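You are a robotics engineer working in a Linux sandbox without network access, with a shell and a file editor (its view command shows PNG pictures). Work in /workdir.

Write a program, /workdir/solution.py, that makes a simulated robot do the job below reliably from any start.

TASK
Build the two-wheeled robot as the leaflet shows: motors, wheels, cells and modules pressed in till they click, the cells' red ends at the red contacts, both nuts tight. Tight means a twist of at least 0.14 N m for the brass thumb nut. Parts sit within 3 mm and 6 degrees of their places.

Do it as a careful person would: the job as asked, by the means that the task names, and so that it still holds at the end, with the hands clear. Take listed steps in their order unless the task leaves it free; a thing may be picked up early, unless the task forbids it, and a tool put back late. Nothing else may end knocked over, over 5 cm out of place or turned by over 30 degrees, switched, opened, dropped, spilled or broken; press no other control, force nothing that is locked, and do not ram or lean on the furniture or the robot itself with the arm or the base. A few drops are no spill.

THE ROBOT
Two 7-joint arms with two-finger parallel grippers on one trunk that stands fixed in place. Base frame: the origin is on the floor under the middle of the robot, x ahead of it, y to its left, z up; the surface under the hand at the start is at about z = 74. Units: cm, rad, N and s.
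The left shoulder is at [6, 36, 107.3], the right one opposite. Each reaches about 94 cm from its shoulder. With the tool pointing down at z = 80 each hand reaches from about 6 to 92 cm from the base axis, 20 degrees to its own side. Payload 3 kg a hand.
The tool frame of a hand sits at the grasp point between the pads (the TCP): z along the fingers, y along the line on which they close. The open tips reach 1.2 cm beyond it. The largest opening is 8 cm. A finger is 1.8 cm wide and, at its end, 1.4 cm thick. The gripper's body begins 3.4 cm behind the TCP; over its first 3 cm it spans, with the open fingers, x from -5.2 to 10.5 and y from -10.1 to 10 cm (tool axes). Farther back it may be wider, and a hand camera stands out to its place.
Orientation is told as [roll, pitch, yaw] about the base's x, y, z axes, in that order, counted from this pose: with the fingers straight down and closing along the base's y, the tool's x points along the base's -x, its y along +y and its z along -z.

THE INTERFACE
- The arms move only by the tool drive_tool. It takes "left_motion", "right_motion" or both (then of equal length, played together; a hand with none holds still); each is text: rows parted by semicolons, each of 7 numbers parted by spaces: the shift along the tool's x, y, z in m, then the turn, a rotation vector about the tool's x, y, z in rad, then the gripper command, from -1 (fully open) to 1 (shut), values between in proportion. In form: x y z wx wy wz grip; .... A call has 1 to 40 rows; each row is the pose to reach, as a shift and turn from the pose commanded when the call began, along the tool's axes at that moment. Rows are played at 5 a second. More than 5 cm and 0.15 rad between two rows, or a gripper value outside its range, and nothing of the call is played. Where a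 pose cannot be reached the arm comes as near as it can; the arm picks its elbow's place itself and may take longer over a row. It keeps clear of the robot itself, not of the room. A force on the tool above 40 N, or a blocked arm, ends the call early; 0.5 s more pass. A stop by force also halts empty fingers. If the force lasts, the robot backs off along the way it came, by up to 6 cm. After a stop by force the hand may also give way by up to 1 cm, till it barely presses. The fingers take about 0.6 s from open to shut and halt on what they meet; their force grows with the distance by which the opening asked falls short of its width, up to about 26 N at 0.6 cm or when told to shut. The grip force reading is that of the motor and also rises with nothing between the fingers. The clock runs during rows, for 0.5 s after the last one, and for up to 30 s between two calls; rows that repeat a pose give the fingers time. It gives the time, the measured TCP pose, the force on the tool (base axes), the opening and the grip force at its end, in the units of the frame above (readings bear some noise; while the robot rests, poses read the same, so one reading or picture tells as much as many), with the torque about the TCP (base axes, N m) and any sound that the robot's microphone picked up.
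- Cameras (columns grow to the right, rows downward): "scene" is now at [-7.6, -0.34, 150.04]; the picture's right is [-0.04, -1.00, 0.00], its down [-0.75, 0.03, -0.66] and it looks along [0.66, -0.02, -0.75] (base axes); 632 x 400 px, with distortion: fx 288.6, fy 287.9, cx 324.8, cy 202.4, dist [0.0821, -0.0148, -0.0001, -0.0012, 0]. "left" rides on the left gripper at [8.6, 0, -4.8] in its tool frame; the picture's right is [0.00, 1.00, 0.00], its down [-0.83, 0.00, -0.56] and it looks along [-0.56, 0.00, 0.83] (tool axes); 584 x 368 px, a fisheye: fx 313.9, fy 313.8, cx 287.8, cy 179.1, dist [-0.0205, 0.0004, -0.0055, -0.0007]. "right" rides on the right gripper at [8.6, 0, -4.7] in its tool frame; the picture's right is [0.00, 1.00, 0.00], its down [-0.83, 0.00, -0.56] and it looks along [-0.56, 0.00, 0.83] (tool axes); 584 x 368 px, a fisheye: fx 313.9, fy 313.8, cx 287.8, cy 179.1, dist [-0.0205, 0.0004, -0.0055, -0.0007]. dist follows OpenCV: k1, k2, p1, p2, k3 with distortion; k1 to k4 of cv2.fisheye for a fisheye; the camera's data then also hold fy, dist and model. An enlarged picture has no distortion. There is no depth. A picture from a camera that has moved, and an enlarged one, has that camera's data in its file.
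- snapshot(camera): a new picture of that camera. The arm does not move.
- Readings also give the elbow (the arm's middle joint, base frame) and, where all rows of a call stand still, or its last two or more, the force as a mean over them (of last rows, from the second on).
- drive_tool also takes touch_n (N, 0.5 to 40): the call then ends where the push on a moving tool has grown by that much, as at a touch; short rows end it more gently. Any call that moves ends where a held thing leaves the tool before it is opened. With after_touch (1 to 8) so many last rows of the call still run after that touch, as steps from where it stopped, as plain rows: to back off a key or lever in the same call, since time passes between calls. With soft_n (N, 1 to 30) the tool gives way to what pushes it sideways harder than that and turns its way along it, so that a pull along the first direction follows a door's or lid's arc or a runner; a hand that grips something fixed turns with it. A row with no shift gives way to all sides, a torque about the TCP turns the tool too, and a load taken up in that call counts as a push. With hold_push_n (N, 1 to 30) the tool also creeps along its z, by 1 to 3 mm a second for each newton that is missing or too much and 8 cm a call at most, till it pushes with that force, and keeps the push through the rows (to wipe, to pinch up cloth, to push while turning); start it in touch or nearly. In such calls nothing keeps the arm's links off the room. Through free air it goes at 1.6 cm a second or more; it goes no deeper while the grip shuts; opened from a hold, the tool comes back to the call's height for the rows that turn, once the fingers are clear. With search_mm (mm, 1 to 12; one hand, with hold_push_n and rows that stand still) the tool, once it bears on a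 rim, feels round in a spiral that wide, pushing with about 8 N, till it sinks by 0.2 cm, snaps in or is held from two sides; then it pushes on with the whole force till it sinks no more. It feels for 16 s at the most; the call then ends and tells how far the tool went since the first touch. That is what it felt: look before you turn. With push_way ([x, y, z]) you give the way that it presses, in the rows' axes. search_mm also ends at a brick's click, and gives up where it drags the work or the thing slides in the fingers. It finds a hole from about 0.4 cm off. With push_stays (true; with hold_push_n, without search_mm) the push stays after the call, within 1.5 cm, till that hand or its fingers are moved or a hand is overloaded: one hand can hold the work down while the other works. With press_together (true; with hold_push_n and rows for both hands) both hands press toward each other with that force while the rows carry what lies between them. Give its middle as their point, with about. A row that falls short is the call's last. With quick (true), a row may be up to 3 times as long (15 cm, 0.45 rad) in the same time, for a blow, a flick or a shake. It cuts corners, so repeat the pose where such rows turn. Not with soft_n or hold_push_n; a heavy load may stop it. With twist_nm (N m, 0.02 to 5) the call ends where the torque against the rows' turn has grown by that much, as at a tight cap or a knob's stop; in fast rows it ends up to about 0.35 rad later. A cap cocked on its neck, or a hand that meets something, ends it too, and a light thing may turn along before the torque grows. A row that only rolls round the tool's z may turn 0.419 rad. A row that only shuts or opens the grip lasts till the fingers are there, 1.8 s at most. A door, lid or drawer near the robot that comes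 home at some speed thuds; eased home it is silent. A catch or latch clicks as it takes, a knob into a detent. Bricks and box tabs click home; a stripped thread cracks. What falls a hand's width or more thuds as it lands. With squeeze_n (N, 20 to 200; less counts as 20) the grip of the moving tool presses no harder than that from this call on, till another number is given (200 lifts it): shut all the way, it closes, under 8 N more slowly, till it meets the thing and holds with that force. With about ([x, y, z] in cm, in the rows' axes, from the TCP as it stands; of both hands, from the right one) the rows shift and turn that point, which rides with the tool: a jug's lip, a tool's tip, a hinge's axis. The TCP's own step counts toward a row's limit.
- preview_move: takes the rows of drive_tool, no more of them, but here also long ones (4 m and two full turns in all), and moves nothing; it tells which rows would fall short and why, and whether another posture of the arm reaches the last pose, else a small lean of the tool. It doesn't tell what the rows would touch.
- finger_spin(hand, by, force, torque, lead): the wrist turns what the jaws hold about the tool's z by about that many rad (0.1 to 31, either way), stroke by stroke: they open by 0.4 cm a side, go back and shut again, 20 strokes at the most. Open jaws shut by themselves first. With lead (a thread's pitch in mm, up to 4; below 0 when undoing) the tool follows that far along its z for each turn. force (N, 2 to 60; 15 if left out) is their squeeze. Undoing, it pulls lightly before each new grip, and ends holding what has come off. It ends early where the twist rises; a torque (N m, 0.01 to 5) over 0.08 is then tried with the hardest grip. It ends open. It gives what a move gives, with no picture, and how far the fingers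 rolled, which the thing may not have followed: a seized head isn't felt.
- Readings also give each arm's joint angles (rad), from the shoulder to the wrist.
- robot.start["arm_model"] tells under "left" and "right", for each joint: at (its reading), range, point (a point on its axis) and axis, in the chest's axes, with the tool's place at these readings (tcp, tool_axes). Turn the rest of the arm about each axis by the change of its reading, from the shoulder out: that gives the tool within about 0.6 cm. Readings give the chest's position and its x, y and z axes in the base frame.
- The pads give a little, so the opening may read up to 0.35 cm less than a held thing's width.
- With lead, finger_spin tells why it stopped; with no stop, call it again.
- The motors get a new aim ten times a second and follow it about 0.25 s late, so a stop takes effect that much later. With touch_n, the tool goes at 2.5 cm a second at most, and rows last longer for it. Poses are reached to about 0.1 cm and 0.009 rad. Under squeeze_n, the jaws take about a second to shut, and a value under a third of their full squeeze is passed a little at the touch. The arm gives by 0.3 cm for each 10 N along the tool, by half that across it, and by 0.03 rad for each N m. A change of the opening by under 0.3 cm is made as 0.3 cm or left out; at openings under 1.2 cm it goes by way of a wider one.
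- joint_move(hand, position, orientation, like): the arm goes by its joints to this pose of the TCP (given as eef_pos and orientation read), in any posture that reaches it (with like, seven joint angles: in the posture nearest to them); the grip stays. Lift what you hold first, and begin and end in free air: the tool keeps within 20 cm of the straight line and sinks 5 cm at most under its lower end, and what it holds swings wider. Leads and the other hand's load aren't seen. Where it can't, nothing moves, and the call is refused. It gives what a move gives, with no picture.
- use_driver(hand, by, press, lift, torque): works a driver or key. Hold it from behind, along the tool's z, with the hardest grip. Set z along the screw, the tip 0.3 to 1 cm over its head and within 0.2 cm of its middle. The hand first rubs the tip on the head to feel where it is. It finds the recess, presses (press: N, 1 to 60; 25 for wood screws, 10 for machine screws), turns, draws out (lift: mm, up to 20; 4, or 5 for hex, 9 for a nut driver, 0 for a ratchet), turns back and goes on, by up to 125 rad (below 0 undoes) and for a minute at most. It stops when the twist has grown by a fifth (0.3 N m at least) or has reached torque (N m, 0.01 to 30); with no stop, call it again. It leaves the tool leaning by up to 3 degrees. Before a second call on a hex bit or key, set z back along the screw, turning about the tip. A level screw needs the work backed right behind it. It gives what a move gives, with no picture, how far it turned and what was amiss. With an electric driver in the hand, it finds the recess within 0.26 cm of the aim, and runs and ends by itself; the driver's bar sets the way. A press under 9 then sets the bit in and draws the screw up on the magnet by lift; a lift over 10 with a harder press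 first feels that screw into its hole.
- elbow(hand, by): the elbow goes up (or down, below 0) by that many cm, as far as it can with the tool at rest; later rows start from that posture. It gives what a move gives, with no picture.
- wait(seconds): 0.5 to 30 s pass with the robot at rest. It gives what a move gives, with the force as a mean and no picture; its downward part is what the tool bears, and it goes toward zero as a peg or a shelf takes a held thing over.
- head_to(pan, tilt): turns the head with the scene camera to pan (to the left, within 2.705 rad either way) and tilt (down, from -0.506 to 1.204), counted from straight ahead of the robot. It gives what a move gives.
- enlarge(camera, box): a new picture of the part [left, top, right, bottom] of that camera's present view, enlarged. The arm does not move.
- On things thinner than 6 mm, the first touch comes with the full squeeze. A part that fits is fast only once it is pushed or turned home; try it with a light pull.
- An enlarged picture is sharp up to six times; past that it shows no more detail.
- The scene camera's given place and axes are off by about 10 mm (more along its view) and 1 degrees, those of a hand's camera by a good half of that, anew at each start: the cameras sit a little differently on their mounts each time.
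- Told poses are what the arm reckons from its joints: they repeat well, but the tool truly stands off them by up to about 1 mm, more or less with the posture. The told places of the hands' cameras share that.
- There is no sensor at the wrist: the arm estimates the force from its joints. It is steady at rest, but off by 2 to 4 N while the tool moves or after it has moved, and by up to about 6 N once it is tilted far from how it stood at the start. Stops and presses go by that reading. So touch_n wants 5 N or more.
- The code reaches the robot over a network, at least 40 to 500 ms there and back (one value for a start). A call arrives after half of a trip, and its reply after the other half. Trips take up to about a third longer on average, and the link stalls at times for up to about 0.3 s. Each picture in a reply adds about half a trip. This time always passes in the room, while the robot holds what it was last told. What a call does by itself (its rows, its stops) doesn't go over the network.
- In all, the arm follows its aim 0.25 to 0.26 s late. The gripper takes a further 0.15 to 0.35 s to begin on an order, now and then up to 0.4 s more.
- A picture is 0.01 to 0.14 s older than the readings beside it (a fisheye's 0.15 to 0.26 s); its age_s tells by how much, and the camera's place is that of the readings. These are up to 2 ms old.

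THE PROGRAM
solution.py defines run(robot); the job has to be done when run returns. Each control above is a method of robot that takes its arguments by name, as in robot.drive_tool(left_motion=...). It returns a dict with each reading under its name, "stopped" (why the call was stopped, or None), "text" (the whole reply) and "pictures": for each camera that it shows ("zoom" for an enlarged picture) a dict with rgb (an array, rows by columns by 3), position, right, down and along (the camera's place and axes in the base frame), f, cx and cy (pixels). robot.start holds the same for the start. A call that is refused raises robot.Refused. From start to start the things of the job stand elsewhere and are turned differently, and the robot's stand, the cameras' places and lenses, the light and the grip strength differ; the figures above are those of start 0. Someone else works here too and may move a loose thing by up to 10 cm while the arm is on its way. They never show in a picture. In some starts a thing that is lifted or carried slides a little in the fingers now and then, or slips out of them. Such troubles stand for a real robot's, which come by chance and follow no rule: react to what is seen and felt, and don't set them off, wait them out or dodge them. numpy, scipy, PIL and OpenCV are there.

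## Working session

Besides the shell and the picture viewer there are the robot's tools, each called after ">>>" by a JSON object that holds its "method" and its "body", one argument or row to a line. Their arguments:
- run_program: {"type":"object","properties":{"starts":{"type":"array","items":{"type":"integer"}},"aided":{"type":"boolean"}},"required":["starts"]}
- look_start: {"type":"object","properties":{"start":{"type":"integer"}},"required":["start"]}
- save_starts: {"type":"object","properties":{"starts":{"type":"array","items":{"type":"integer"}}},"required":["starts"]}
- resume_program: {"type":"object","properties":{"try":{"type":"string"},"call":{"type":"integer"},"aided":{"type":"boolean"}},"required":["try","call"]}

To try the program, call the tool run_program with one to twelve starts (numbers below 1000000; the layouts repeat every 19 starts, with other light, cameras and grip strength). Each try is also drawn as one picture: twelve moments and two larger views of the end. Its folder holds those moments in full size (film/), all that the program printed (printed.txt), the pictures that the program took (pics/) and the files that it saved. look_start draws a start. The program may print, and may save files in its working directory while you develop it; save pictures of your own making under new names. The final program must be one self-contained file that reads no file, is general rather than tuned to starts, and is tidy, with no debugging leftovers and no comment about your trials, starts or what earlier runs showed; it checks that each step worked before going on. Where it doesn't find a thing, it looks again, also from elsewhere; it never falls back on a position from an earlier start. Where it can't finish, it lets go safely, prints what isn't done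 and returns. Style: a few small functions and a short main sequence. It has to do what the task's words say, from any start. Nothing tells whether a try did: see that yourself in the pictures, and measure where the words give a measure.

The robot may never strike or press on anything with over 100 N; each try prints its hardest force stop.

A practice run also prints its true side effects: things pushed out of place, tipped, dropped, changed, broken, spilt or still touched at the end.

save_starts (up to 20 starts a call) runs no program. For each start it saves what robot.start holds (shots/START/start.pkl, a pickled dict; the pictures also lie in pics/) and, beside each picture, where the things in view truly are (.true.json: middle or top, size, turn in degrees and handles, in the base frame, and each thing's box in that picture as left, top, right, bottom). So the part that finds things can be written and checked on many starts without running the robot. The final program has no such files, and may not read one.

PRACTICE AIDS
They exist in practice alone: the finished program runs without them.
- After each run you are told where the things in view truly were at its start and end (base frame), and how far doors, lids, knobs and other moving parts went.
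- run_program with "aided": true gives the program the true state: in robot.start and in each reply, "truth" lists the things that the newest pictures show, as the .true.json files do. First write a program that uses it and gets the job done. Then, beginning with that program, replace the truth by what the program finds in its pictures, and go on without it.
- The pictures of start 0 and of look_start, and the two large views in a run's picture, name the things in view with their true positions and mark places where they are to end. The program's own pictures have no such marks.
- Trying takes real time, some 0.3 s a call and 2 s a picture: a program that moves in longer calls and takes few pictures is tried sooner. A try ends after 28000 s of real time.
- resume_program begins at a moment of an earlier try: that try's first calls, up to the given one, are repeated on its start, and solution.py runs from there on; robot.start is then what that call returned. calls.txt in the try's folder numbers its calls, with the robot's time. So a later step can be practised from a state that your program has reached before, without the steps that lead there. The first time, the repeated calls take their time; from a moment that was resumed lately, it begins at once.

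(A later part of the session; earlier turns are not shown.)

```bash
cd /workdir; cat src/i_steps.py
```

```text
# ---------------------------------------------------------------- measuring from close by

def sight(bench, arm, part):
    """Measure a loose part anew."""
    evidence = evidence_in(bench, arm, arm.look(part.middle, part.shape.radius + 1.5), part.kind, but=part)
    rough = evidence.best(part.shape, spun(part.kind, part.pose, range(-30, 31, 10)), 1.0, 11, 30)[0]
    found = max((recognise(evidence, part.kind, T, around(bench, arm, part), maybe_askew=True) for T in (rough, part.pose)), key=merit)
    if found.seen < 0.4 or sunk(found, (), 0.45):
        raise Trouble("it is not where it was")
    part.pose = found.pose


def measure(bench, arm, part, expected, *other_guesses):
    """From one picture: the fit of a part near its expected pose, and how far the work under it is displaced."""
    decks = [(p.shape, p.pose) for p in bench.parts if p.kind == "deck" and p.placed]
    base, at = (decks or [(CHASSIS, HERE)])[0]
    view, others = arm.look(carry(expected, part.shape.middle), max(part.shape.radius + 1.5, 4.5)), around(bench, arm, part, base)

    def fitted(guess, slack, reach):
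        return fit(part.shape, guess, [view], slack, reach, others + [(base, at)], arm.pose[:3, :3], 600)
    found = surest(fitted(expected, (0.05, 0.05, 0.04, 0.002, 0.002, 0.003), 0.2),
                   *(fitted(guess, (0.3, 0.1, 0.3, 0.02, 0.1, 0.02), 0.5) for guess in (expected, *other_guesses)))
    work = fit(base, at, [view], (0.15, 0.15, 0.1, 0.003, 0.003, 0.01), 0.25, others + [(part.shape, found.pose)])
    return found, work.pose @ inv(at)


def measure_hold(bench, arm):
    """Learn how the load sits in the fingers, where it may have slid. Returns how far the work is displaced."""
    slid = [shifted(arm.pose @ pose(turn=(0, tilt, 0)) @ inv(arm.hold), -sunk * UP) for sunk, tilt in product((0, 0.7, 1.4), (0, -0.3, 0.3))]
    found, shift = measure(bench, arm, arm.load, *slid)
    if found.seen < 0.25 or arm.width < 0.5:
        raise Trouble("it is not seen in the fingers")
    arm.hold = inv(found.pose) @ arm.pose
    return shift


def apart(A, B, distance, angle):
    miss = offset(A, B)
    return np.linalg.norm(miss[:3]) > distance or np.linalg.norm(miss[3:]) > angle


# ---------------------------------------------------------------- taking and putting down

def take(bench, plan):
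    """Grip and lift the planned part. False if a close look has made the plan out of date."""
    arm, part, planned = plan.arm, plan.part, plan.part.pose
    arm.opening = min(8, plan.grasp.width + 2 * plan.gap)
    travel(bench, arm, shifted(plan.pick, 5.5 * UP))
    sight(bench, arm, part)
    if apart(planned, part.pose, 0.4, 0.06):
        return False
    pick = part.pose @ inv(planned) @ plan.pick
    arm.move(shifted(pick, 2.5 * UP))
    if not arm.move(pick, 0.5, touch_n=10) and not arm.near(pick, 0.3):
        raise Trouble("the fingers met something")
    arm.settle(pick, 0.08)
    hold = plan.grasp.pose @ inv(pick) @ arm.pose
    if not -0.4 < arm.grip(0) - plan.grasp.width < 0.25 + (plan.gap > 1):
        raise Trouble("it was not gripped as meant")
    arm.load, arm.hold = part, hold
    if not arm.move(shifted(pick, 2.5 * UP), 0.6):
        raise Trouble("it did not come up")
    return True


def bring(bench, arm, place, short):
    """Carry the load to a little short of a place, and make sure that the hand still finds room there."""
    hold = arm.hold
    travel(bench, arm, shifted(place @ hold, short))
    measure_hold(bench, arm)
    if apart(hold, arm.hold, 0.3, 0.08):
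        if not hand_choices(bench.relief(but=arm.load), place[None], Grasp(arm.hold, arm.width, 0), (0.25,), 0):
            raise Trouble("it has slid too far in the fingers")


def let_go(arm):
    if arm.load:
        arm.lose_load()
    arm.grip(arm.width + 0.6)
    arm.move(shifted(arm.pose, 3 * UP), 0.75)


def set_down(bench, arm, place):
    """Lower the load until it rests at about this pose."""
    part = arm.load
    bring(bench, arm, place, 2 * UP)
    arm.move(shifted(place @ arm.hold, 0.8 * UP))
    arm.move(shifted(place @ arm.hold, -0.1 * UP), 0.2, touch_n=6)
    let_go(arm)
    part.pose = place


def drag(bench, plan):
    """Draw the planned part along under the shut fingertips."""
    arm, way = plan.arm, plan.put[:3, 3] - plan.part.pose[:3, 3]
    arm.opening = 0
    travel(bench, arm, shifted(plan.pick, 1.5 * UP))
    arm.move(shifted(plan.pick, -0.5 * UP), 0.2, touch_n=6)
    arm.move(shifted(arm.pose, -0.15 * UP))
    arm.move(shifted(arm.pose, way), 0.5, touch_n=18)
    arm.move(shifted(arm.pose, 3 * UP), 0.75)
    plan.part.pose = plan.put


def release(bench):
    """Free the working hand: what it still holds is laid on a free spot, or failing that lowered where it is."""
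    arm = bench.working
    if arm and arm.load:
        part = arm.load
        place = shifted(part.pose, free_spot(bench, part) - part.middle)
        try:
            return set_down(bench, arm, shifted(place, UP * (TABLE - carry(place, part.shape.points)[:, 2].min())))
        except Trouble:
            with suppress(Trouble):
                arm.move(at_height(arm.pose, TABLE + 2), 0.5, touch_n=6)
    if arm:
        let_go(arm)


# ---------------------------------------------------------------- mounting

def line_up(bench, arm, goal):
    """Hold the load just outside its seat. Returns the hand's pose for the seated part."""
    kind, shift = arm.load.kind, HERE
    ahead = -way_in(kind, goal) * (ENTRY.get(kind, 0.7) + 0.45)
    hover, let_go_at = shifted(goal, ahead), shifted(goal, UP * LET_GO.get(kind, 0))
    bring(bench, arm, let_go_at, hover[:3, 3] - let_go_at[:3, 3] + 1.5 * UP)
    if not arm.move(hover @ arm.hold, 0.5, touch_n=10):
        raise Trouble("something is in its way")
    for _ in range(4):
        arm.settle(shift @ hover @ arm.hold, 0.06)
        shift = measure_hold(bench, arm)
        if not apart(arm.pose @ inv(arm.hold), shift @ hover, 0.2, 0.03):
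            arm.settle(shift @ hover @ arm.hold)
            return shift @ goal @ arm.hold
    raise Trouble("it could not be lined up")


def short_of(arm, end, way):
    return offset(arm.pose, end)[:3] @ way


def back_out(arm, way, reason):
    arm.move(shifted(arm.pose, -1.3 * way), 0.4)
    raise Trouble(reason)


def slide_in(arm, end, way, beyond):
    """Go along the way until the part bears; where it meets a rim early, feel for the hole."""
    arm.move(shifted(end, beyond * way), 0.2, touch_n=8)
    if short_of(arm, end, way) > 0.4:
        arm.drive([arm.pose] * 10, hold_push_n=10, search_mm=3, push_way=(way @ arm.pose[:3, :3]).tolist())
        arm.move(shifted(end, beyond * way + np.cross(way, np.cross(offset(end, arm.pose)[:3], way))), 0.2, touch_n=6)
    if short_of(arm, end, way) > 0.4 and not arm.clicked:
        back_out(arm, way, "it does not go in")


def push(arm, way, force):
    """Press along the way, unless a click has been heard. The aim is slanted to undo the arm's sideways give."""
    outward = unit(arm.outward(arm.pose) * (1, 1, 0))
    aim = way + 0.4 * (outward @ way * UP + UP @ way * outward)
    if not arm.clicked:
        arm.move(shifted(arm.pose, (0.8 + force / 20) * aim), 0.15, touch_n=force)


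def press(bench, part, goal):
    """Press a part home with the shut fingertips of either hand."""
    way, relief = way_in(part.kind, goal), bench.relief(but=part)
    tips = [Grasp(hand_pose(PRESS_AT[part.kind], yaw), 0.0, 0) for yaw in np.radians((90, 270) if part.kind == "wheel" else range(0, 360, 90))]
    choices = sorted((c for tip in tips for c in hand_choices(relief, goal[None], tip, (0,), 0.1)), key=lambda choice: choice[0])
    for arm in sorted(bench.arms, key=lambda arm: arm is not bench.working):
        choice = best_reached(arm, choices)
        if choice:
            arm.opening = 0
            travel(bench, arm, shifted(choice[1], 3.5 * UP - way))
            if not arm.move(shifted(choice[1], -way), 0.5, touch_n=10):
                raise Trouble("the fingers met something")
            arm.settle(shifted(choice[1], -way))
            arm.move(shifted(choice[1], 0.4 * way), 0.25, touch_n=8)
            for force in (22, 34):
                push(arm, way, force)
            arm.move(shifted(choice[1], -way), 0.5)
            arm.opening = 4
            arm.move(shifted(arm.pose, 3 * UP), rest=3)
            return
    raise Trouble("no hand finds room to press it home")


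def bears_twist(arm):
    """Turn the nut on with the hardest grip till the fingers slip, and let go. Whether it bore more than counts as tight."""
    start = arm.pose @ pose(turn=(0, 0, min(0, arm.roll_left() - 0.9)))
    turns = [start @ pose(turn=(0, 0, angle)) for angle in np.arange(0.04, 0.7, 0.04)]
    arm.settle(start, 0.1)
    arm.grip(0)
    bore = not arm.drive(turns[:12], twist_nm=TIGHT + 0.04)
    arm.move(turns[-1])
    arm.grip(arm.width + 0.9)
    arm.move(start)
    return bore


def screw_on(arm, end):
    """Run a nut down its stud and tighten it."""
    arm.move(end, 0.15, touch_n=6)
    height = short_of(arm, end, -UP)
    NOTE("nut height", height)
    if abs(height - 0.6) > 0.3:
        back_out(arm, -UP, "it does not meet the thread")
    arm.load = None
    for _ in range(8):
        arm.reply = arm.robot.finger_spin(hand=arm.side, by=14 if height > 0.05 else 5, force=15, torque=0.18, lead=0.7)
        height -= 0.1 * arm.reply["fingers rolled"] / (2 * np.pi)
        seated, arm.opening = arm.reply["stopped"] or height < -0.05, arm.width
        arm.settle(pose(end[:3, 3] + (max(height, 0) + 0.1) * UP, arm.pose[:3, :3]), 0.06)
        if seated and height < 0.2:
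            bore = [bears_twist(arm) for _ in range(3)]
            NOTE("twist", bore, height)
            if sum(bore) >= 2:
                return
    raise Halt("a nut does not get tight")


def insert(bench, plan, goal):
    """Bring the held part into its seat and let go of it."""
    arm, kind, seat = plan.arm, plan.part.kind, shifted(plan.put, -UP * LET_GO.get(plan.part.kind, 0))
    end, way = line_up(bench, arm, seat), way_in(kind, seat)
    if kind == "nut":
        screw_on(arm, end)
    elif kind in ("cell", "spacer", "deck"):
        slide_in(arm, shifted(end, UP * LET_GO.get(kind, 0)), way, 0.0)
    else:
        slide_in(arm, end, way, 0.4)
        NOTE("short", short_of(arm, end, way))
        push(arm, way, 22)
        if not arm.clicked and height_in_seat(bench, plan.part, goal, (None,)) > 0.9:
            back_out(arm, way, "it has missed its seat")
    let_go(arm)
    plan.part.pose = goal


def height_in_seat(bench, part, goal, yaws=(None, 0.9, -0.9)):
    """How far a part stands out of its seat; infinite if it is not in it. A view that says no is checked from elsewhere."""
    way, middle = way_in(part.kind, goal), carry(goal, part.shape.middle)
    arms = sorted(bench.arms, key=lambda arm: arm is not bench.working)
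    for yaw in yaws:
        arm = bench.working if yaw is None else face(bench, arms, middle, yaw, -0.1, 18)
        if arm:
            found, shift = measure(bench, arm, part, goal, shifted(goal, -0.5 * way))
            height = offset(found.pose, shift @ goal)[:3] @ way
            NOTE("check", part.kind, offset(shift @ goal, found.pose) * (1, 1, 1, 57, 57, 57), round(found.seen, 2), bench.clicked)
            if found.seen > 0.33 and height < 0.9 and not apart(shifted(found.pose, height * way), shift @ goal, 0.25, 0.1 + 0.2 * abs(height)):
                return height
    return np.inf


def secure(bench, part, goal):
    """Whether a part sits in its place; one that has to click and has not yet is pressed home."""
    if part.kind not in PRESS_AT:
        return height_in_seat(bench, part, goal) < 0.25
    for _ in range(2):
        if not bench.clicked and height_in_seat(bench, part, goal) < 0.9:
            press(bench, part, goal)
    return bench.clicked


# ---------------------------------------------------------------- the job

def attempt(bench, plan, goal):
    """Carry out a plan. Whether its part now sits at the goal."""
    if plan.grasp.width == 0:
        drag(bench, plan)
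        find_again(bench, plan.part)
        return False
    if not take(bench, plan):
        return False
    if not plan.direct:
        set_down(bench, plan.arm, plan.put)
        if uprightness(plan.part.kind, -plan.put[2, :3]) < 0.999:
            find_again(bench, plan.part)
        return False
    insert(bench, plan, goal)
    if not secure(bench, plan.part, goal):
        raise (Halt if plan.part.kind == "nut" else Trouble)("it does not sit in its place")
    return True


def recover(bench, plan, kind, goal):
    """Free the hand and find the plan's part again, or all loose parts if things keep going wrong. Whether it is at its goal after all."""
    release(bench)
    part = plan.part if plan and plan.part in bench.parts else None
    if part and plan.direct and np.linalg.norm(part.middle - carry(goal, part.shape.middle)) < 6:
        if sum(height_in_seat(bench, part, goal, (yaw,)) < 0.9 for yaw in (0.9, 0, -0.9)) > 1 and secure(bench, part, goal):
            return True
    if part and (bench.failures["left"] + bench.failures["right"]) % 3:
        find_again(bench, part)
    else:
        review(bench, kind)
    return False


def do_step(bench, kind, goal):
    """Get one part to its place, starting afresh whenever something goes wrong."""
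    bench.begin_step()
    plan, troubled = None, False
    for _ in range(20):
        try:
            if troubled and recover(bench, plan, kind, goal):
                break
            plan, troubled = plan_for(bench, kind, goal), False
            if plan is None:
                bench.dead_ends += 1
                reason = "leaves no hand room to take it" if bench.loose(kind) else "is not found"
                raise Trouble(f"it {reason}") if bench.dead_ends < 4 else Halt(f"the {kind} {reason}")
            PLANNED(bench, plan)
            if attempt(bench, plan, goal):
                break
        except Trouble as trouble:
            print(f"{kind}: {trouble}")
            bench.failures.update((plan.arm.side, id(plan.grasp)) if plan else ())
            troubled = True
    else:
        raise Halt(f"the {kind} could not be mounted")
    plan.part.pose, plan.part.placed = goal, True


def run(robot):
    bench, remaining = Bench(robot), list(STEPS)
    try:
        survey(bench)
        while remaining:
            do_step(bench, *remaining[0])
            remaining.pop(0)
    except (Halt, Trouble, robot.Refused) as trouble:
        print(f"Stopped: {trouble}. Not done: {', '.join(kind for kind, _ in remaining)}.")
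        with suppress(Trouble, robot.Refused):
            release(bench)
    if bench.working:
        with suppress(Trouble, robot.Refused):
            park(bench, bench.working)
```

```bash
cd /workdir; cat src/e_plan.py src/f_move.py
```

```text
# ---------------------------------------------------------------- room for the hand

@lru_cache(None)
def hand_points(width, gap=0.0):
    """Points on the hand's surface, in its own frame, with the pads' way as they close from a gap beyond this width."""
    def grid(xs, ys, zs):
        return np.stack(np.meshgrid(xs, ys, zs), -1).reshape(-1, 3)
    line, inner, width = np.linspace, width / 2, min(width + 2 * gap, 8)
    pad = grid(line(-0.9, 0.9, 10), line(inner, width / 2 + 1.45, 9), (1.2, 0.6, 0, -0.6))
    shank = np.concatenate([grid((-1.1, 0, 1.1), width / 2 + y + line(-1, 0, 3), z) for y, z in zip(line(1.6, 2.6, 5), line(-0.9, -2.7, 5))])
    body = np.concatenate([grid(line(-x, x, 7), line(0, 10.5, 18), z) for x, z in ((2.4, -3.1), (3.0, -5), (3.5, -7), (3.5, -9.5))])
    sides = np.concatenate([grid(x, line(0, 1.9, 3), z) for x, z in (
        (line(-5.6, -3, 5), -4.2), (-5.6, line(-8.5, -4.2, 6)), (line(3, 9.4, 10), -4.1), (10.2, -5.0), (11.0, -6.0), (11.7, -7.2))])
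    a = line(0, np.pi, 16)
    wrist = np.concatenate([np.c_[r * np.cos(a), r * np.sin(a), z + 0 * a] for r, z in ((6, -10), (6.5, -13), (7, -17), (8, -22))])
    half = np.concatenate([pad, shank, body, sides, wrist])
    return np.concatenate([half, half * (1, -1, 1)])


class Relief:
    """The height of whatever stands on the bench, millimetre by millimetre."""

    CORNER = np.array([-60.0, -70.0])

    def __init__(self, things):
        self.heights, self.grown = np.full((1050, 1400), TABLE, np.float32), {}
        solids = [carry(T, points) for shape, T in things for _, points in shape.solids]
        for points in sorted(solids, key=lambda points: points[:, 2].max()):
            ring = cv2.convexHull(np.round((points[:, :2] - self.CORNER)[:, ::-1] * 160).astype(np.int32))
            cv2.fillConvexPoly(self.heights, ring, float(points[:, 2].max()), cv2.LINE_8, 4)

    def room(self, points, margin):
        """How far the points stand above all that is within the margin of them; below zero they collide."""
        if margin not in self.grown:
            size = 2 * round(10 * margin) + 1
            self.grown[margin] = cv2.dilate(self.heights, np.ones((size, size), np.uint8))
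        cells = np.clip(np.round((points[..., :2] - self.CORNER) * 10).astype(int), 0, np.array(self.heights.shape) - 1)
        return (points[..., 2] - self.grown[margin][cells[..., 0], cells[..., 1]]).min(-1)


# ---------------------------------------------------------------- choosing a grasp

# Where each kind may be pinched: point, direction of the jaws, width, depths on the pads, cost.
ALONG_X, ALONG_Y, ALONG_Z = (0, 0, 90), (0, 0, 0), (90, 0, 0)
MAKESHIFT = 4
MOTOR_PINCHES = [((-0.4, 0, 1.6), ALONG_Y, 1.9, (0.5, 0.8), 0), ((0, 0, 1.5), ALONG_X, 6.5, (0.5, 0.8), 2),
                 ((0.2, 0, 1.8), ALONG_Y, 1.9, (0.9,), MAKESHIFT), ((-0.4, 0, 1.1), ALONG_Z, 2.2, (0.7,), MAKESHIFT),
                 ((0, 0, 0.9), ALONG_X, 6.5, (0.8,), MAKESHIFT)]
PINCHES = {
    "yellow motor": MOTOR_PINCHES,
    "blue motor": MOTOR_PINCHES,
    "wheel": [((0, -0.3, 0), ALONG_X, 5.39, (0.65, 0.85), 0), ((0, 0.3, 0), ALONG_X, 5.39, (0.85,), MAKESHIFT)],
    "cell": [((0, 0, 0.4), ALONG_Y, 6.5, (0.8, 0.95), 0), ((0, 0, 0), ALONG_X, 1.82, (0.5, 0.8), 1)],
    "spacer": [((0, 0, 2.3), ALONG_Y, 1.4, (0.5, 0.8), 0), ((0, 0, 1.6), ALONG_Y, 1.4, (0.85,), MAKESHIFT),
               ((0.3, 0, 1.4), ALONG_Z, 2.8, (0.85,), MAKESHIFT)],
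    "deck": [((0, 0, 0.45), ALONG_X, 1.42, (0.9,), 0), ((0, 0, 0.45), ALONG_Y, 4.82, (0.9,), 0.5)],
    "nut": [((0, 0, 1.2), ALONG_Y, 2.2, (0.9,), 0), ((0, 0, 1.15), ALONG_Y, 2.2, (0.6,), MAKESHIFT), ((0, 0, 0.3), ALONG_Y, 1.51, (0.9,), MAKESHIFT)],
    "screen": [((0, 0, 0.88), jaws, 2.7, (0.6, 0.8), 0) for jaws in (ALONG_X, ALONG_Y)],
    "driver": [((0, 0, 0.88), ALONG_Y, 2.2, (0.6, 0.8), 0), ((0, 0, 0.88), ALONG_X, 2.4, (0.6, 0.8), 0)],
    "buzzer": [((0, 0, 1.3), (0, 0, turn), 1.8, (0.6, 0.85), 0) for turn in range(0, 180, 20)]
    + [((0, 0, 0.9), ALONG_Z, 1.8, (0.85,), MAKESHIFT)],
    "sensor": [((0.47, 0, z), ALONG_Y, 4.5, (0.3, 0.6, 0.9), 0) for z in (1.9, 2.4)]
    + [((-0.05, 0, 2.2), ALONG_X, 1.2, (0.6, 0.85), 1), ((0.4, 0, 1.45), ALONG_Z, 2.9, (0.6, 0.85), 2)],
    "controller": [((0, 0, 0.88), ALONG_Y, 5.6, (0.6, 0.8), 0), ((0, 0, 0.88), ALONG_X, 2.8, (0.6, 0.8), 0)],
}
ROUND_ABOUT = {"wheel": 1, "cell": 1, "spacer": 2, "nut": 2}
Grasp = namedtuple("Grasp", "pose width cost")
Plan = namedtuple("Plan", "cost arm part grasp pick gap put direct")


def plug_pinches(kind):
    if kind not in PLUGS:
        return []
    half_x, half_y = PLUGS[kind][2:]
    return [((0.07, 0, 0.25), ALONG_X, 2 * half_x + 0.14, (0.9,), MAKESHIFT), ((0, 0, 0.25), ALONG_Y, 2 * half_y, (0.9,), MAKESHIFT)]


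@lru_cache(None)
def grasps(kind):
    """Hand poses in the part's frame at which only the pads meet it. A hold by the pads' corners is makeshift."""
    shape, found = SHAPES[kind], []
    for point, jaws, width, depths, cost in PINCHES[kind] + plug_pinches(kind):
        hand = hand_points(width + 0.4)
        spots = [(0, depth, depth - depths[0]) for depth in depths] + [(aside, 0.9, MAKESHIFT) for aside in (-0.45, 0.45)]
        for yaw, lean, (aside, depth, extra) in product((0, np.pi), np.radians(range(0, 360, 10)), spots):
            G = pose(point, np.radians(jaws)) @ hand_pose(ORIGIN, yaw, lean) @ pose((aside, 0, -depth))
            if not shape.holds(carry(G, hand), 0.08):
                found.append(Grasp(G, width, cost + extra))
    return found


def same_poses(kind, T):
    """All poses in which a part looks and sits as it does at T."""
    if kind not in ROUND_ABOUT:
        return T[None]
    axis = ROUND_ABOUT[kind]
    level = np.arctan2(T[2, axis - 1], T[2, axis - 2])
    poses = np.array([T @ pose(turn=np.eye(3)[axis] * (level + angle)) for angle in np.radians(np.arange(0, 360, 15))])
    return np.concatenate([poses, poses @ pose((0, 0, 2.8), (0, np.pi, 0))]) if kind == "spacer" else poses


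def hand_choices(relief, poses, grasp, gaps, clear):
    """The clear hand poses for a grasp on any of the part's poses, cheapest first, each with its cost and finger gap."""
    hands = poses @ grasp.pose
    hands = hands[(hands[:, 2, 2] < -0.45) & (np.abs(hands[:, 2, 1]) < 0.35)]
    choices = []
    for rank, gap in enumerate(gaps if len(hands) else ()):
        points = hand_points(grasp.width + 0.4, gap - 0.2) @ hands[:, :3, :3].transpose(0, 2, 1) + hands[:, None, :3, 3]
        rooms = np.array([relief.room(points, margin) for margin in (0.2, 0.4, 0.8)]) > clear
        costs = rank + (0, 1.5, 0.5) @ ~rooms + 4 * np.arccos(-hands[:, 2, 2].clip(-1, 1)) + 0.1 * hands[:, 0, 0]
        choices += [(cost, T, gap) for cost, T in zip(costs[rooms[0]], hands[rooms[0]])]
    return sorted(choices, key=lambda choice: choice[0])


def best_reached(arm, choices):
    """The cheapest of the sorted choices for this arm, counting the strain on its joints; None if it reaches none."""
    best = (np.inf,)
    for cost, T, gap in choices[:16]:
        if cost + 0.2 < best[0]:
            cost += arm.strain(shifted(T, 1.5 * arm.outward(T) + (0, 0, 3)))
            best = (cost, T, gap) if cost < best[0] else best
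    return best if best[1:] else None


def ways_to_take(relief, poses, options, gaps=(0.6, 0.3)):
    """Those of the grasps that find room on a part at one of the poses, each with its hand poses."""
    takes = [(grasp, hand_choices(relief, poses, grasp, gaps, 0.2)) for grasp in options]
    return [take for take in takes if take[1]]


def best_plan(bench, relief, part, takes, places, direct=False):
    """The cheapest plan to take the part in one of these ways and set it at one of the places, or None."""
    offers, best = [], None
    for grasp, picks in takes:
        puts = [put for put in hand_choices(relief, places, grasp, (0.25,), 0.1) if not direct or put[1][2, 2] < -0.75]
        for arm in bench.arms if puts else ():
            base = grasp.cost + bench.failures[arm.side] + bench.failures[id(grasp)] + 0.5 * (arm is not bench.working)
            base -= 0.03 * arm.sign * (part.middle[1] + places[0, 1, 3])
            offers.append((base + picks[0][0] + puts[0][0], base, arm, grasp, picks, puts))
    for least, base, arm, grasp, picks, puts in sorted(offers, key=lambda offer: offer[0])[:100]:
        if best and least >= best.cost:
            break
        pick = best_reached(arm, picks)
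        put = pick and best_reached(arm, puts)
        if put and not (best and base + pick[0] + put[0] >= best.cost):
            best = Plan(base + pick[0] + put[0], arm, part, grasp, pick[1], pick[2], put[1] @ inv(grasp.pose), direct)
    return best


def direct_plan(bench, part, goal):
    """A way to bring the part to its goal in one grip, or None."""
    kind, relief = part.kind, bench.relief(but=part)
    firm = [grasp for grasp in grasps(kind) if grasp.cost < MAKESHIFT and (kind != "nut" or grasp.pose[2, 2] < -0.999)]
    places = same_poses(kind, shifted(goal, (0, 0, LET_GO.get(kind, 0))))
    return best_plan(bench, relief, part, ways_to_take(relief, same_poses(kind, part.pose), firm), places, direct=True)


# ---------------------------------------------------------------- laying a part down, to grip it anew

@lru_cache(None)
def corners(kind):
    """The points of a part, counted from its centre of mass."""
    hulls = [ConvexHull(points) for _, points in SHAPES[kind].solids]
    return SHAPES[kind].points - np.average([(hull.min_bound + hull.max_bound) / 2 for hull in hulls], 0, [hull.volume for hull in hulls])


def lying(kind, down):
    """The pose of a part that touches the table at the origin, with this direction of its own downward."""
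    shape, R = SHAPES[kind], Rot.align_vectors([(0, 0, -1)], [down])[0].as_matrix()
    return pose((*-(R @ shape.middle)[:2], TABLE - (shape.points @ R[2]).min()), R)


def toppled(kind, down):
    """The direction that ends up downward when a part is let go with this one downward."""
    for _ in range(150):
        foot = corners(kind)[np.argmax(corners(kind) @ down)]
        down = unit(down - 0.02 * unit(foot - (foot @ down) * down))
    return down


def uprightness(kind, down):
    """From 1 for a part that stands as it has to be mounted to -1 for one that is upside down."""
    if kind in ("wheel", "cell"):
        return np.hypot(down[0], down[2])
    return abs(down[2]) if kind == "spacer" else -down[2]


@lru_cache(None)
def restings(kind):
    """The poses in which a part can lie on the table at the origin, the way it is laid out first."""
    downs, facets = [np.array((-1, 0, 0) if kind == "sensor" else (0, 0, -1))], ConvexHull(corners(kind)).equations
    axis = 2 if kind == "buzzer" else ROUND_ABOUT.get(kind)
    for *down, depth in facets[np.argsort(-facets[:, 3])]:
        stable = (facets @ np.append(-depth * np.array(down), 1)).max() < 0.002
        if stable and all(down @ other < 0.9 and (axis is None or abs(down[axis] - other[axis]) > 0.4) for other in downs):
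            downs.append(np.array(down))
    return [lying(kind, down) for down in downs]


def free_spot(bench, part):
    """The freest spot of table that both arms reach."""
    free = cv2.distanceTransform((bench.relief(but=part).heights < TABLE + 0.1).astype(np.uint8), cv2.DIST_L2, 3)[::10, ::10] / 10
    spots = np.moveaxis(np.indices(free.shape), 0, -1) + Relief.CORNER
    middle = carry(inv(bench.arms[0].frame), (48, 0, 0))[:2]
    worth = np.minimum(free, part.shape.radius + 9) - 0.3 * np.linalg.norm(spots - middle, axis=-1) - 99 * (spots[..., 0] < -28)
    return (*spots[np.unravel_index(worth.argmax(), worth.shape)], 0)


def spun(kind, T, degrees=range(0, 360, 15)):
    """T turned about the upright through the part's middle."""
    if kind in ROUND_ABOUT and abs(T[2, ROUND_ABOUT[kind]]) > 0.9:
        return T[None]
    middle = pose(carry(T, SHAPES[kind].middle))
    return np.array([middle @ pose(turn=(0, 0, angle)) @ inv(middle) @ T for angle in np.radians(degrees)])


def layings(part, spot):
    """Poses to let a part go in on the spot, each with its worth, best first: upright, as it lies, or tipped to topple."""
    kind, now = part.kind, -same_poses(part.kind, part.pose)[0, 2, :3]
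    rest, axes = toppled(kind, now), [axis for axis in (*np.eye(3), unit(np.cross(now, (0, 0, 1)))) if abs(axis @ now) < 0.35]
    ways = [(1.0, lying(kind, (0, 0, -1)))]
    if np.linalg.norm((part.middle - spot)[:2]) > 5:
        ways.append((0.9, lying(kind, now if now @ rest > 0.99 else rest)))
    for axis, angle in product(axes, np.radians(range(-90, 91, 10))):
        down = Rot.from_rotvec(axis * angle).apply(now)
        end = toppled(kind, down)
        if abs(uprightness(kind, end) - uprightness(kind, rest)) > 0.1 or now @ rest < 0.99:
            worth = uprightness(kind, end) - 0.2 - 0.5 * np.linalg.norm(end - down)
            ways += [(worth - 0.1 * drop, shifted(lying(kind, down), (0, 0, drop))) for drop in (0, 0.5, 1, 1.5)]
    return [(worth, shifted(T, spot)) for worth, T in sorted(ways, key=lambda way: -way[0])]


def relay_plan(bench, part):
    """A way to lay the part on a free spot, as near to upright as can be; if it is hemmed in, with the jaws askew."""
    kind, relief, ways = part.kind, bench.relief(but=part), layings(part, free_spot(bench, part))
    askew = np.concatenate([same_poses(kind, T) for T in spun(kind, part.pose, (-28, -14, 14, 28))])
    for extra, poses, gaps in ((4, same_poses(kind, part.pose), (0.6, 0.3)), (30, askew, (1.1,))):
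        takes = ways_to_take(relief, poses, grasps(kind), gaps)
        for worth, T in ways:
            plan = best_plan(bench, relief, part, takes, spun(kind, T, range(0, 360, 45)))
            if plan:
                return plan._replace(cost=plan.cost + extra + 10 * (1 - worth))
    return None


def drag_plan(bench, part):
    """A way to draw a part along under the shut fingertips, to where there are most ways to take it; or None."""
    shape, relief, things = part.shape, bench.relief(but=part), bench.things(but=part) + bench.scenery()
    core, points = carry(part.pose, 0.8 * shape.wires + 0.2 * shape.middle), carry(part.pose, shape.points)
    top = points[points[:, 2] > points[:, 2].max() - 0.15]
    tips = [Grasp(inv(part.pose) @ hand_pose(top.mean(0), yaw, lean) @ pose((0.9 * np.sign(lean), 0, -1.3)), 0, 0)
            for yaw, lean in np.radians(list(product(range(0, 360, 20), range(-45, 46, 15))))]

    def worth(way):
        takes = ways_to_take(relief, same_poses(part.kind, shifted(part.pose, way)), grasps(part.kind)[::3], (0.6,))
        reached = [any(best_reached(arm, picks[:2]) for arm in bench.arms) for _, picks in takes[::1 + len(takes) // 5]]
        return np.log(0.01 + len(takes) * np.mean(reached or 0)) - 0.05 * (way[0] + np.linalg.norm(way))
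    ways = [far * np.array((np.cos(a), np.sin(a), 0)) for far, a in product((3, 6, 9), np.radians(range(0, 360, 20)))]
    shares = np.linspace(0, 1, 7)
    for way in sorted((way for way in ways if min(relief.room(core + share * way, 0) for share in shares) > 0), key=worth, reverse=True)[:12]:
        swept = Relief([(other, shifted(T, -share * way)) for other, T in things for share in shares])
        plan = best_plan(bench, relief, part, ways_to_take(swept, part.pose[None], tips, (0,)), shifted(part.pose, way)[None])
        if plan:
            return plan._replace(cost=plan.cost + 36)
    return None


def way_in(kind, goal):
    return goal[:3, 1] if kind == "wheel" else -UP


def in_the_way(bench, kind, goal):
    """The loose parts that stand where one of this kind has to pass on its way to the goal."""
    points = np.concatenate([carry(shifted(goal, -out * way_in(kind, goal)), SHAPES[kind].wires) for out in (0, 0.8, 1.6)])
    return [part for part in bench.parts if not part.placed and Relief([(part.shape, part.pose)]).room(points, 0.4) < 0.3]


def plan_for(bench, kind, goal):
    """Straight to the goal if that can be done well, else by way of a free spot. What is in the way is moved first."""
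    parts = in_the_way(bench, kind, goal)[:1] or bench.loose(kind)
    plans = [direct_plan(bench, part, goal) for part in parts if part.kind == kind]
    if not any(plan and plan.cost < 5 for plan in plans):
        plans += [relay_plan(bench, part) for part in parts]
    if not any(plan and plan.cost < 30 for plan in plans):
        plans += [drag_plan(bench, part) for part in parts]
    return min(filter(None, plans), key=lambda plan: plan.cost, default=None)
# ---------------------------------------------------------------- moving about

def at_height(T, z):
    return shifted(T, UP * (z - T[2, 3]))


def lack_of_room(arm, relief, path):
    """How much higher a path has to lie for the hand and its load to pass well over everything."""
    points = np.concatenate([hand_points(width)[::5] for width in (0, 2.7, 5.4, 8)])
    if arm.load:
        points = np.r_[points, carry(pose((0, 0, 1)) @ inv(arm.hold), arm.load.shape.wires)]
    swept = np.array([carry(T, points) for T in path])
    swept = np.concatenate([swept[:-1] + share * np.diff(swept, axis=0) for share in (0, 0.33, 0.67, 1)]).reshape(-1, 3)
    return max(1.2 - relief.room(swept, 1.0), TABLE + 4 - swept[:, 2].min())


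def lowest_route(arm, relief, stops):
    """The level at which the hand can pass over the stops, and the legs up to it, across and down to the last stop."""
    level = max(stop[2, 3] for stop in stops)
    for _ in range(4):
        legs = arm.route([at_height(stop, level) for stop in stops] + stops[-1:])
        lack = legs and lack_of_room(arm, relief, sum(legs[1:-1], legs[0][-1:]))
        if legs is None or lack <= 0:
            return legs and (level, legs)
        level += lack + 0.05
    return None


def travel(bench, arm, goal):
    """Up, across and down to a pose, as low as the things on the bench allow; round the leaflets if that is better."""
    if bench.working not in (None, arm):
        park(bench, bench.working)
    bench.working = arm
    relief, start, routes = bench.relief(but=arm.load), arm.pose, []
    for limit in (99, 8, 0):
        drawn_back = [shifted(T, (limit - T[0, 3], 0, 0)) for T in (start, goal) if T[0, 3] > limit]
        routes += filter(None, [lowest_route(arm, relief, [start, *drawn_back, goal])])
        if routes and routes[-1][0] < max(start[2, 3], goal[2, 3]) + 6:
            break
    if not routes:
        raise Trouble(f"the {arm.side} arm finds no way")
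    legs = min(routes, key=lambda route: route[0] + 0.5 * len(route[1]))[1]
    if not arm.drive([T for leg in legs for T in leg + leg[1:][-1:]] + [goal]) or not arm.near(goal, 0.8):
        raise Trouble(f"the {arm.side} arm was held up")


def park(bench, arm):
    """Take the arm out of the way, and set its posture right if that has become awkward."""
    place = (52, 48 * arm.sign, 102)
    try:
        travel(bench, arm, inv(arm.frame) @ hand_pose(place))
    except Trouble:
        arm.move(at_height(arm.pose, 25))
        arm.move(shifted(arm.pose, (min(0, -10 - arm.pose[0, 3]), 0, 0)))
    if np.abs(arm.read("joint angles") - arm.home).max() > 1.0 or np.linalg.norm(arm.read("eef_pos") - place) > 2:
        with suppress(arm.robot.Refused):
            arm.reply = arm.robot.joint_move(hand=arm.side, position=list(place), orientation=[0, 0, 0], like=arm.home.tolist())
    bench.working = None


def fingers(arm):
    return Shape(*finger_solids(arm.width)), arm.pose


def around(bench, arm, part, *also):
    """What may hide a part from the hand's camera, or stand behind it."""
    return [thing for thing in bench.things(but=part) if thing[0] not in also] + [fingers(arm)]
```

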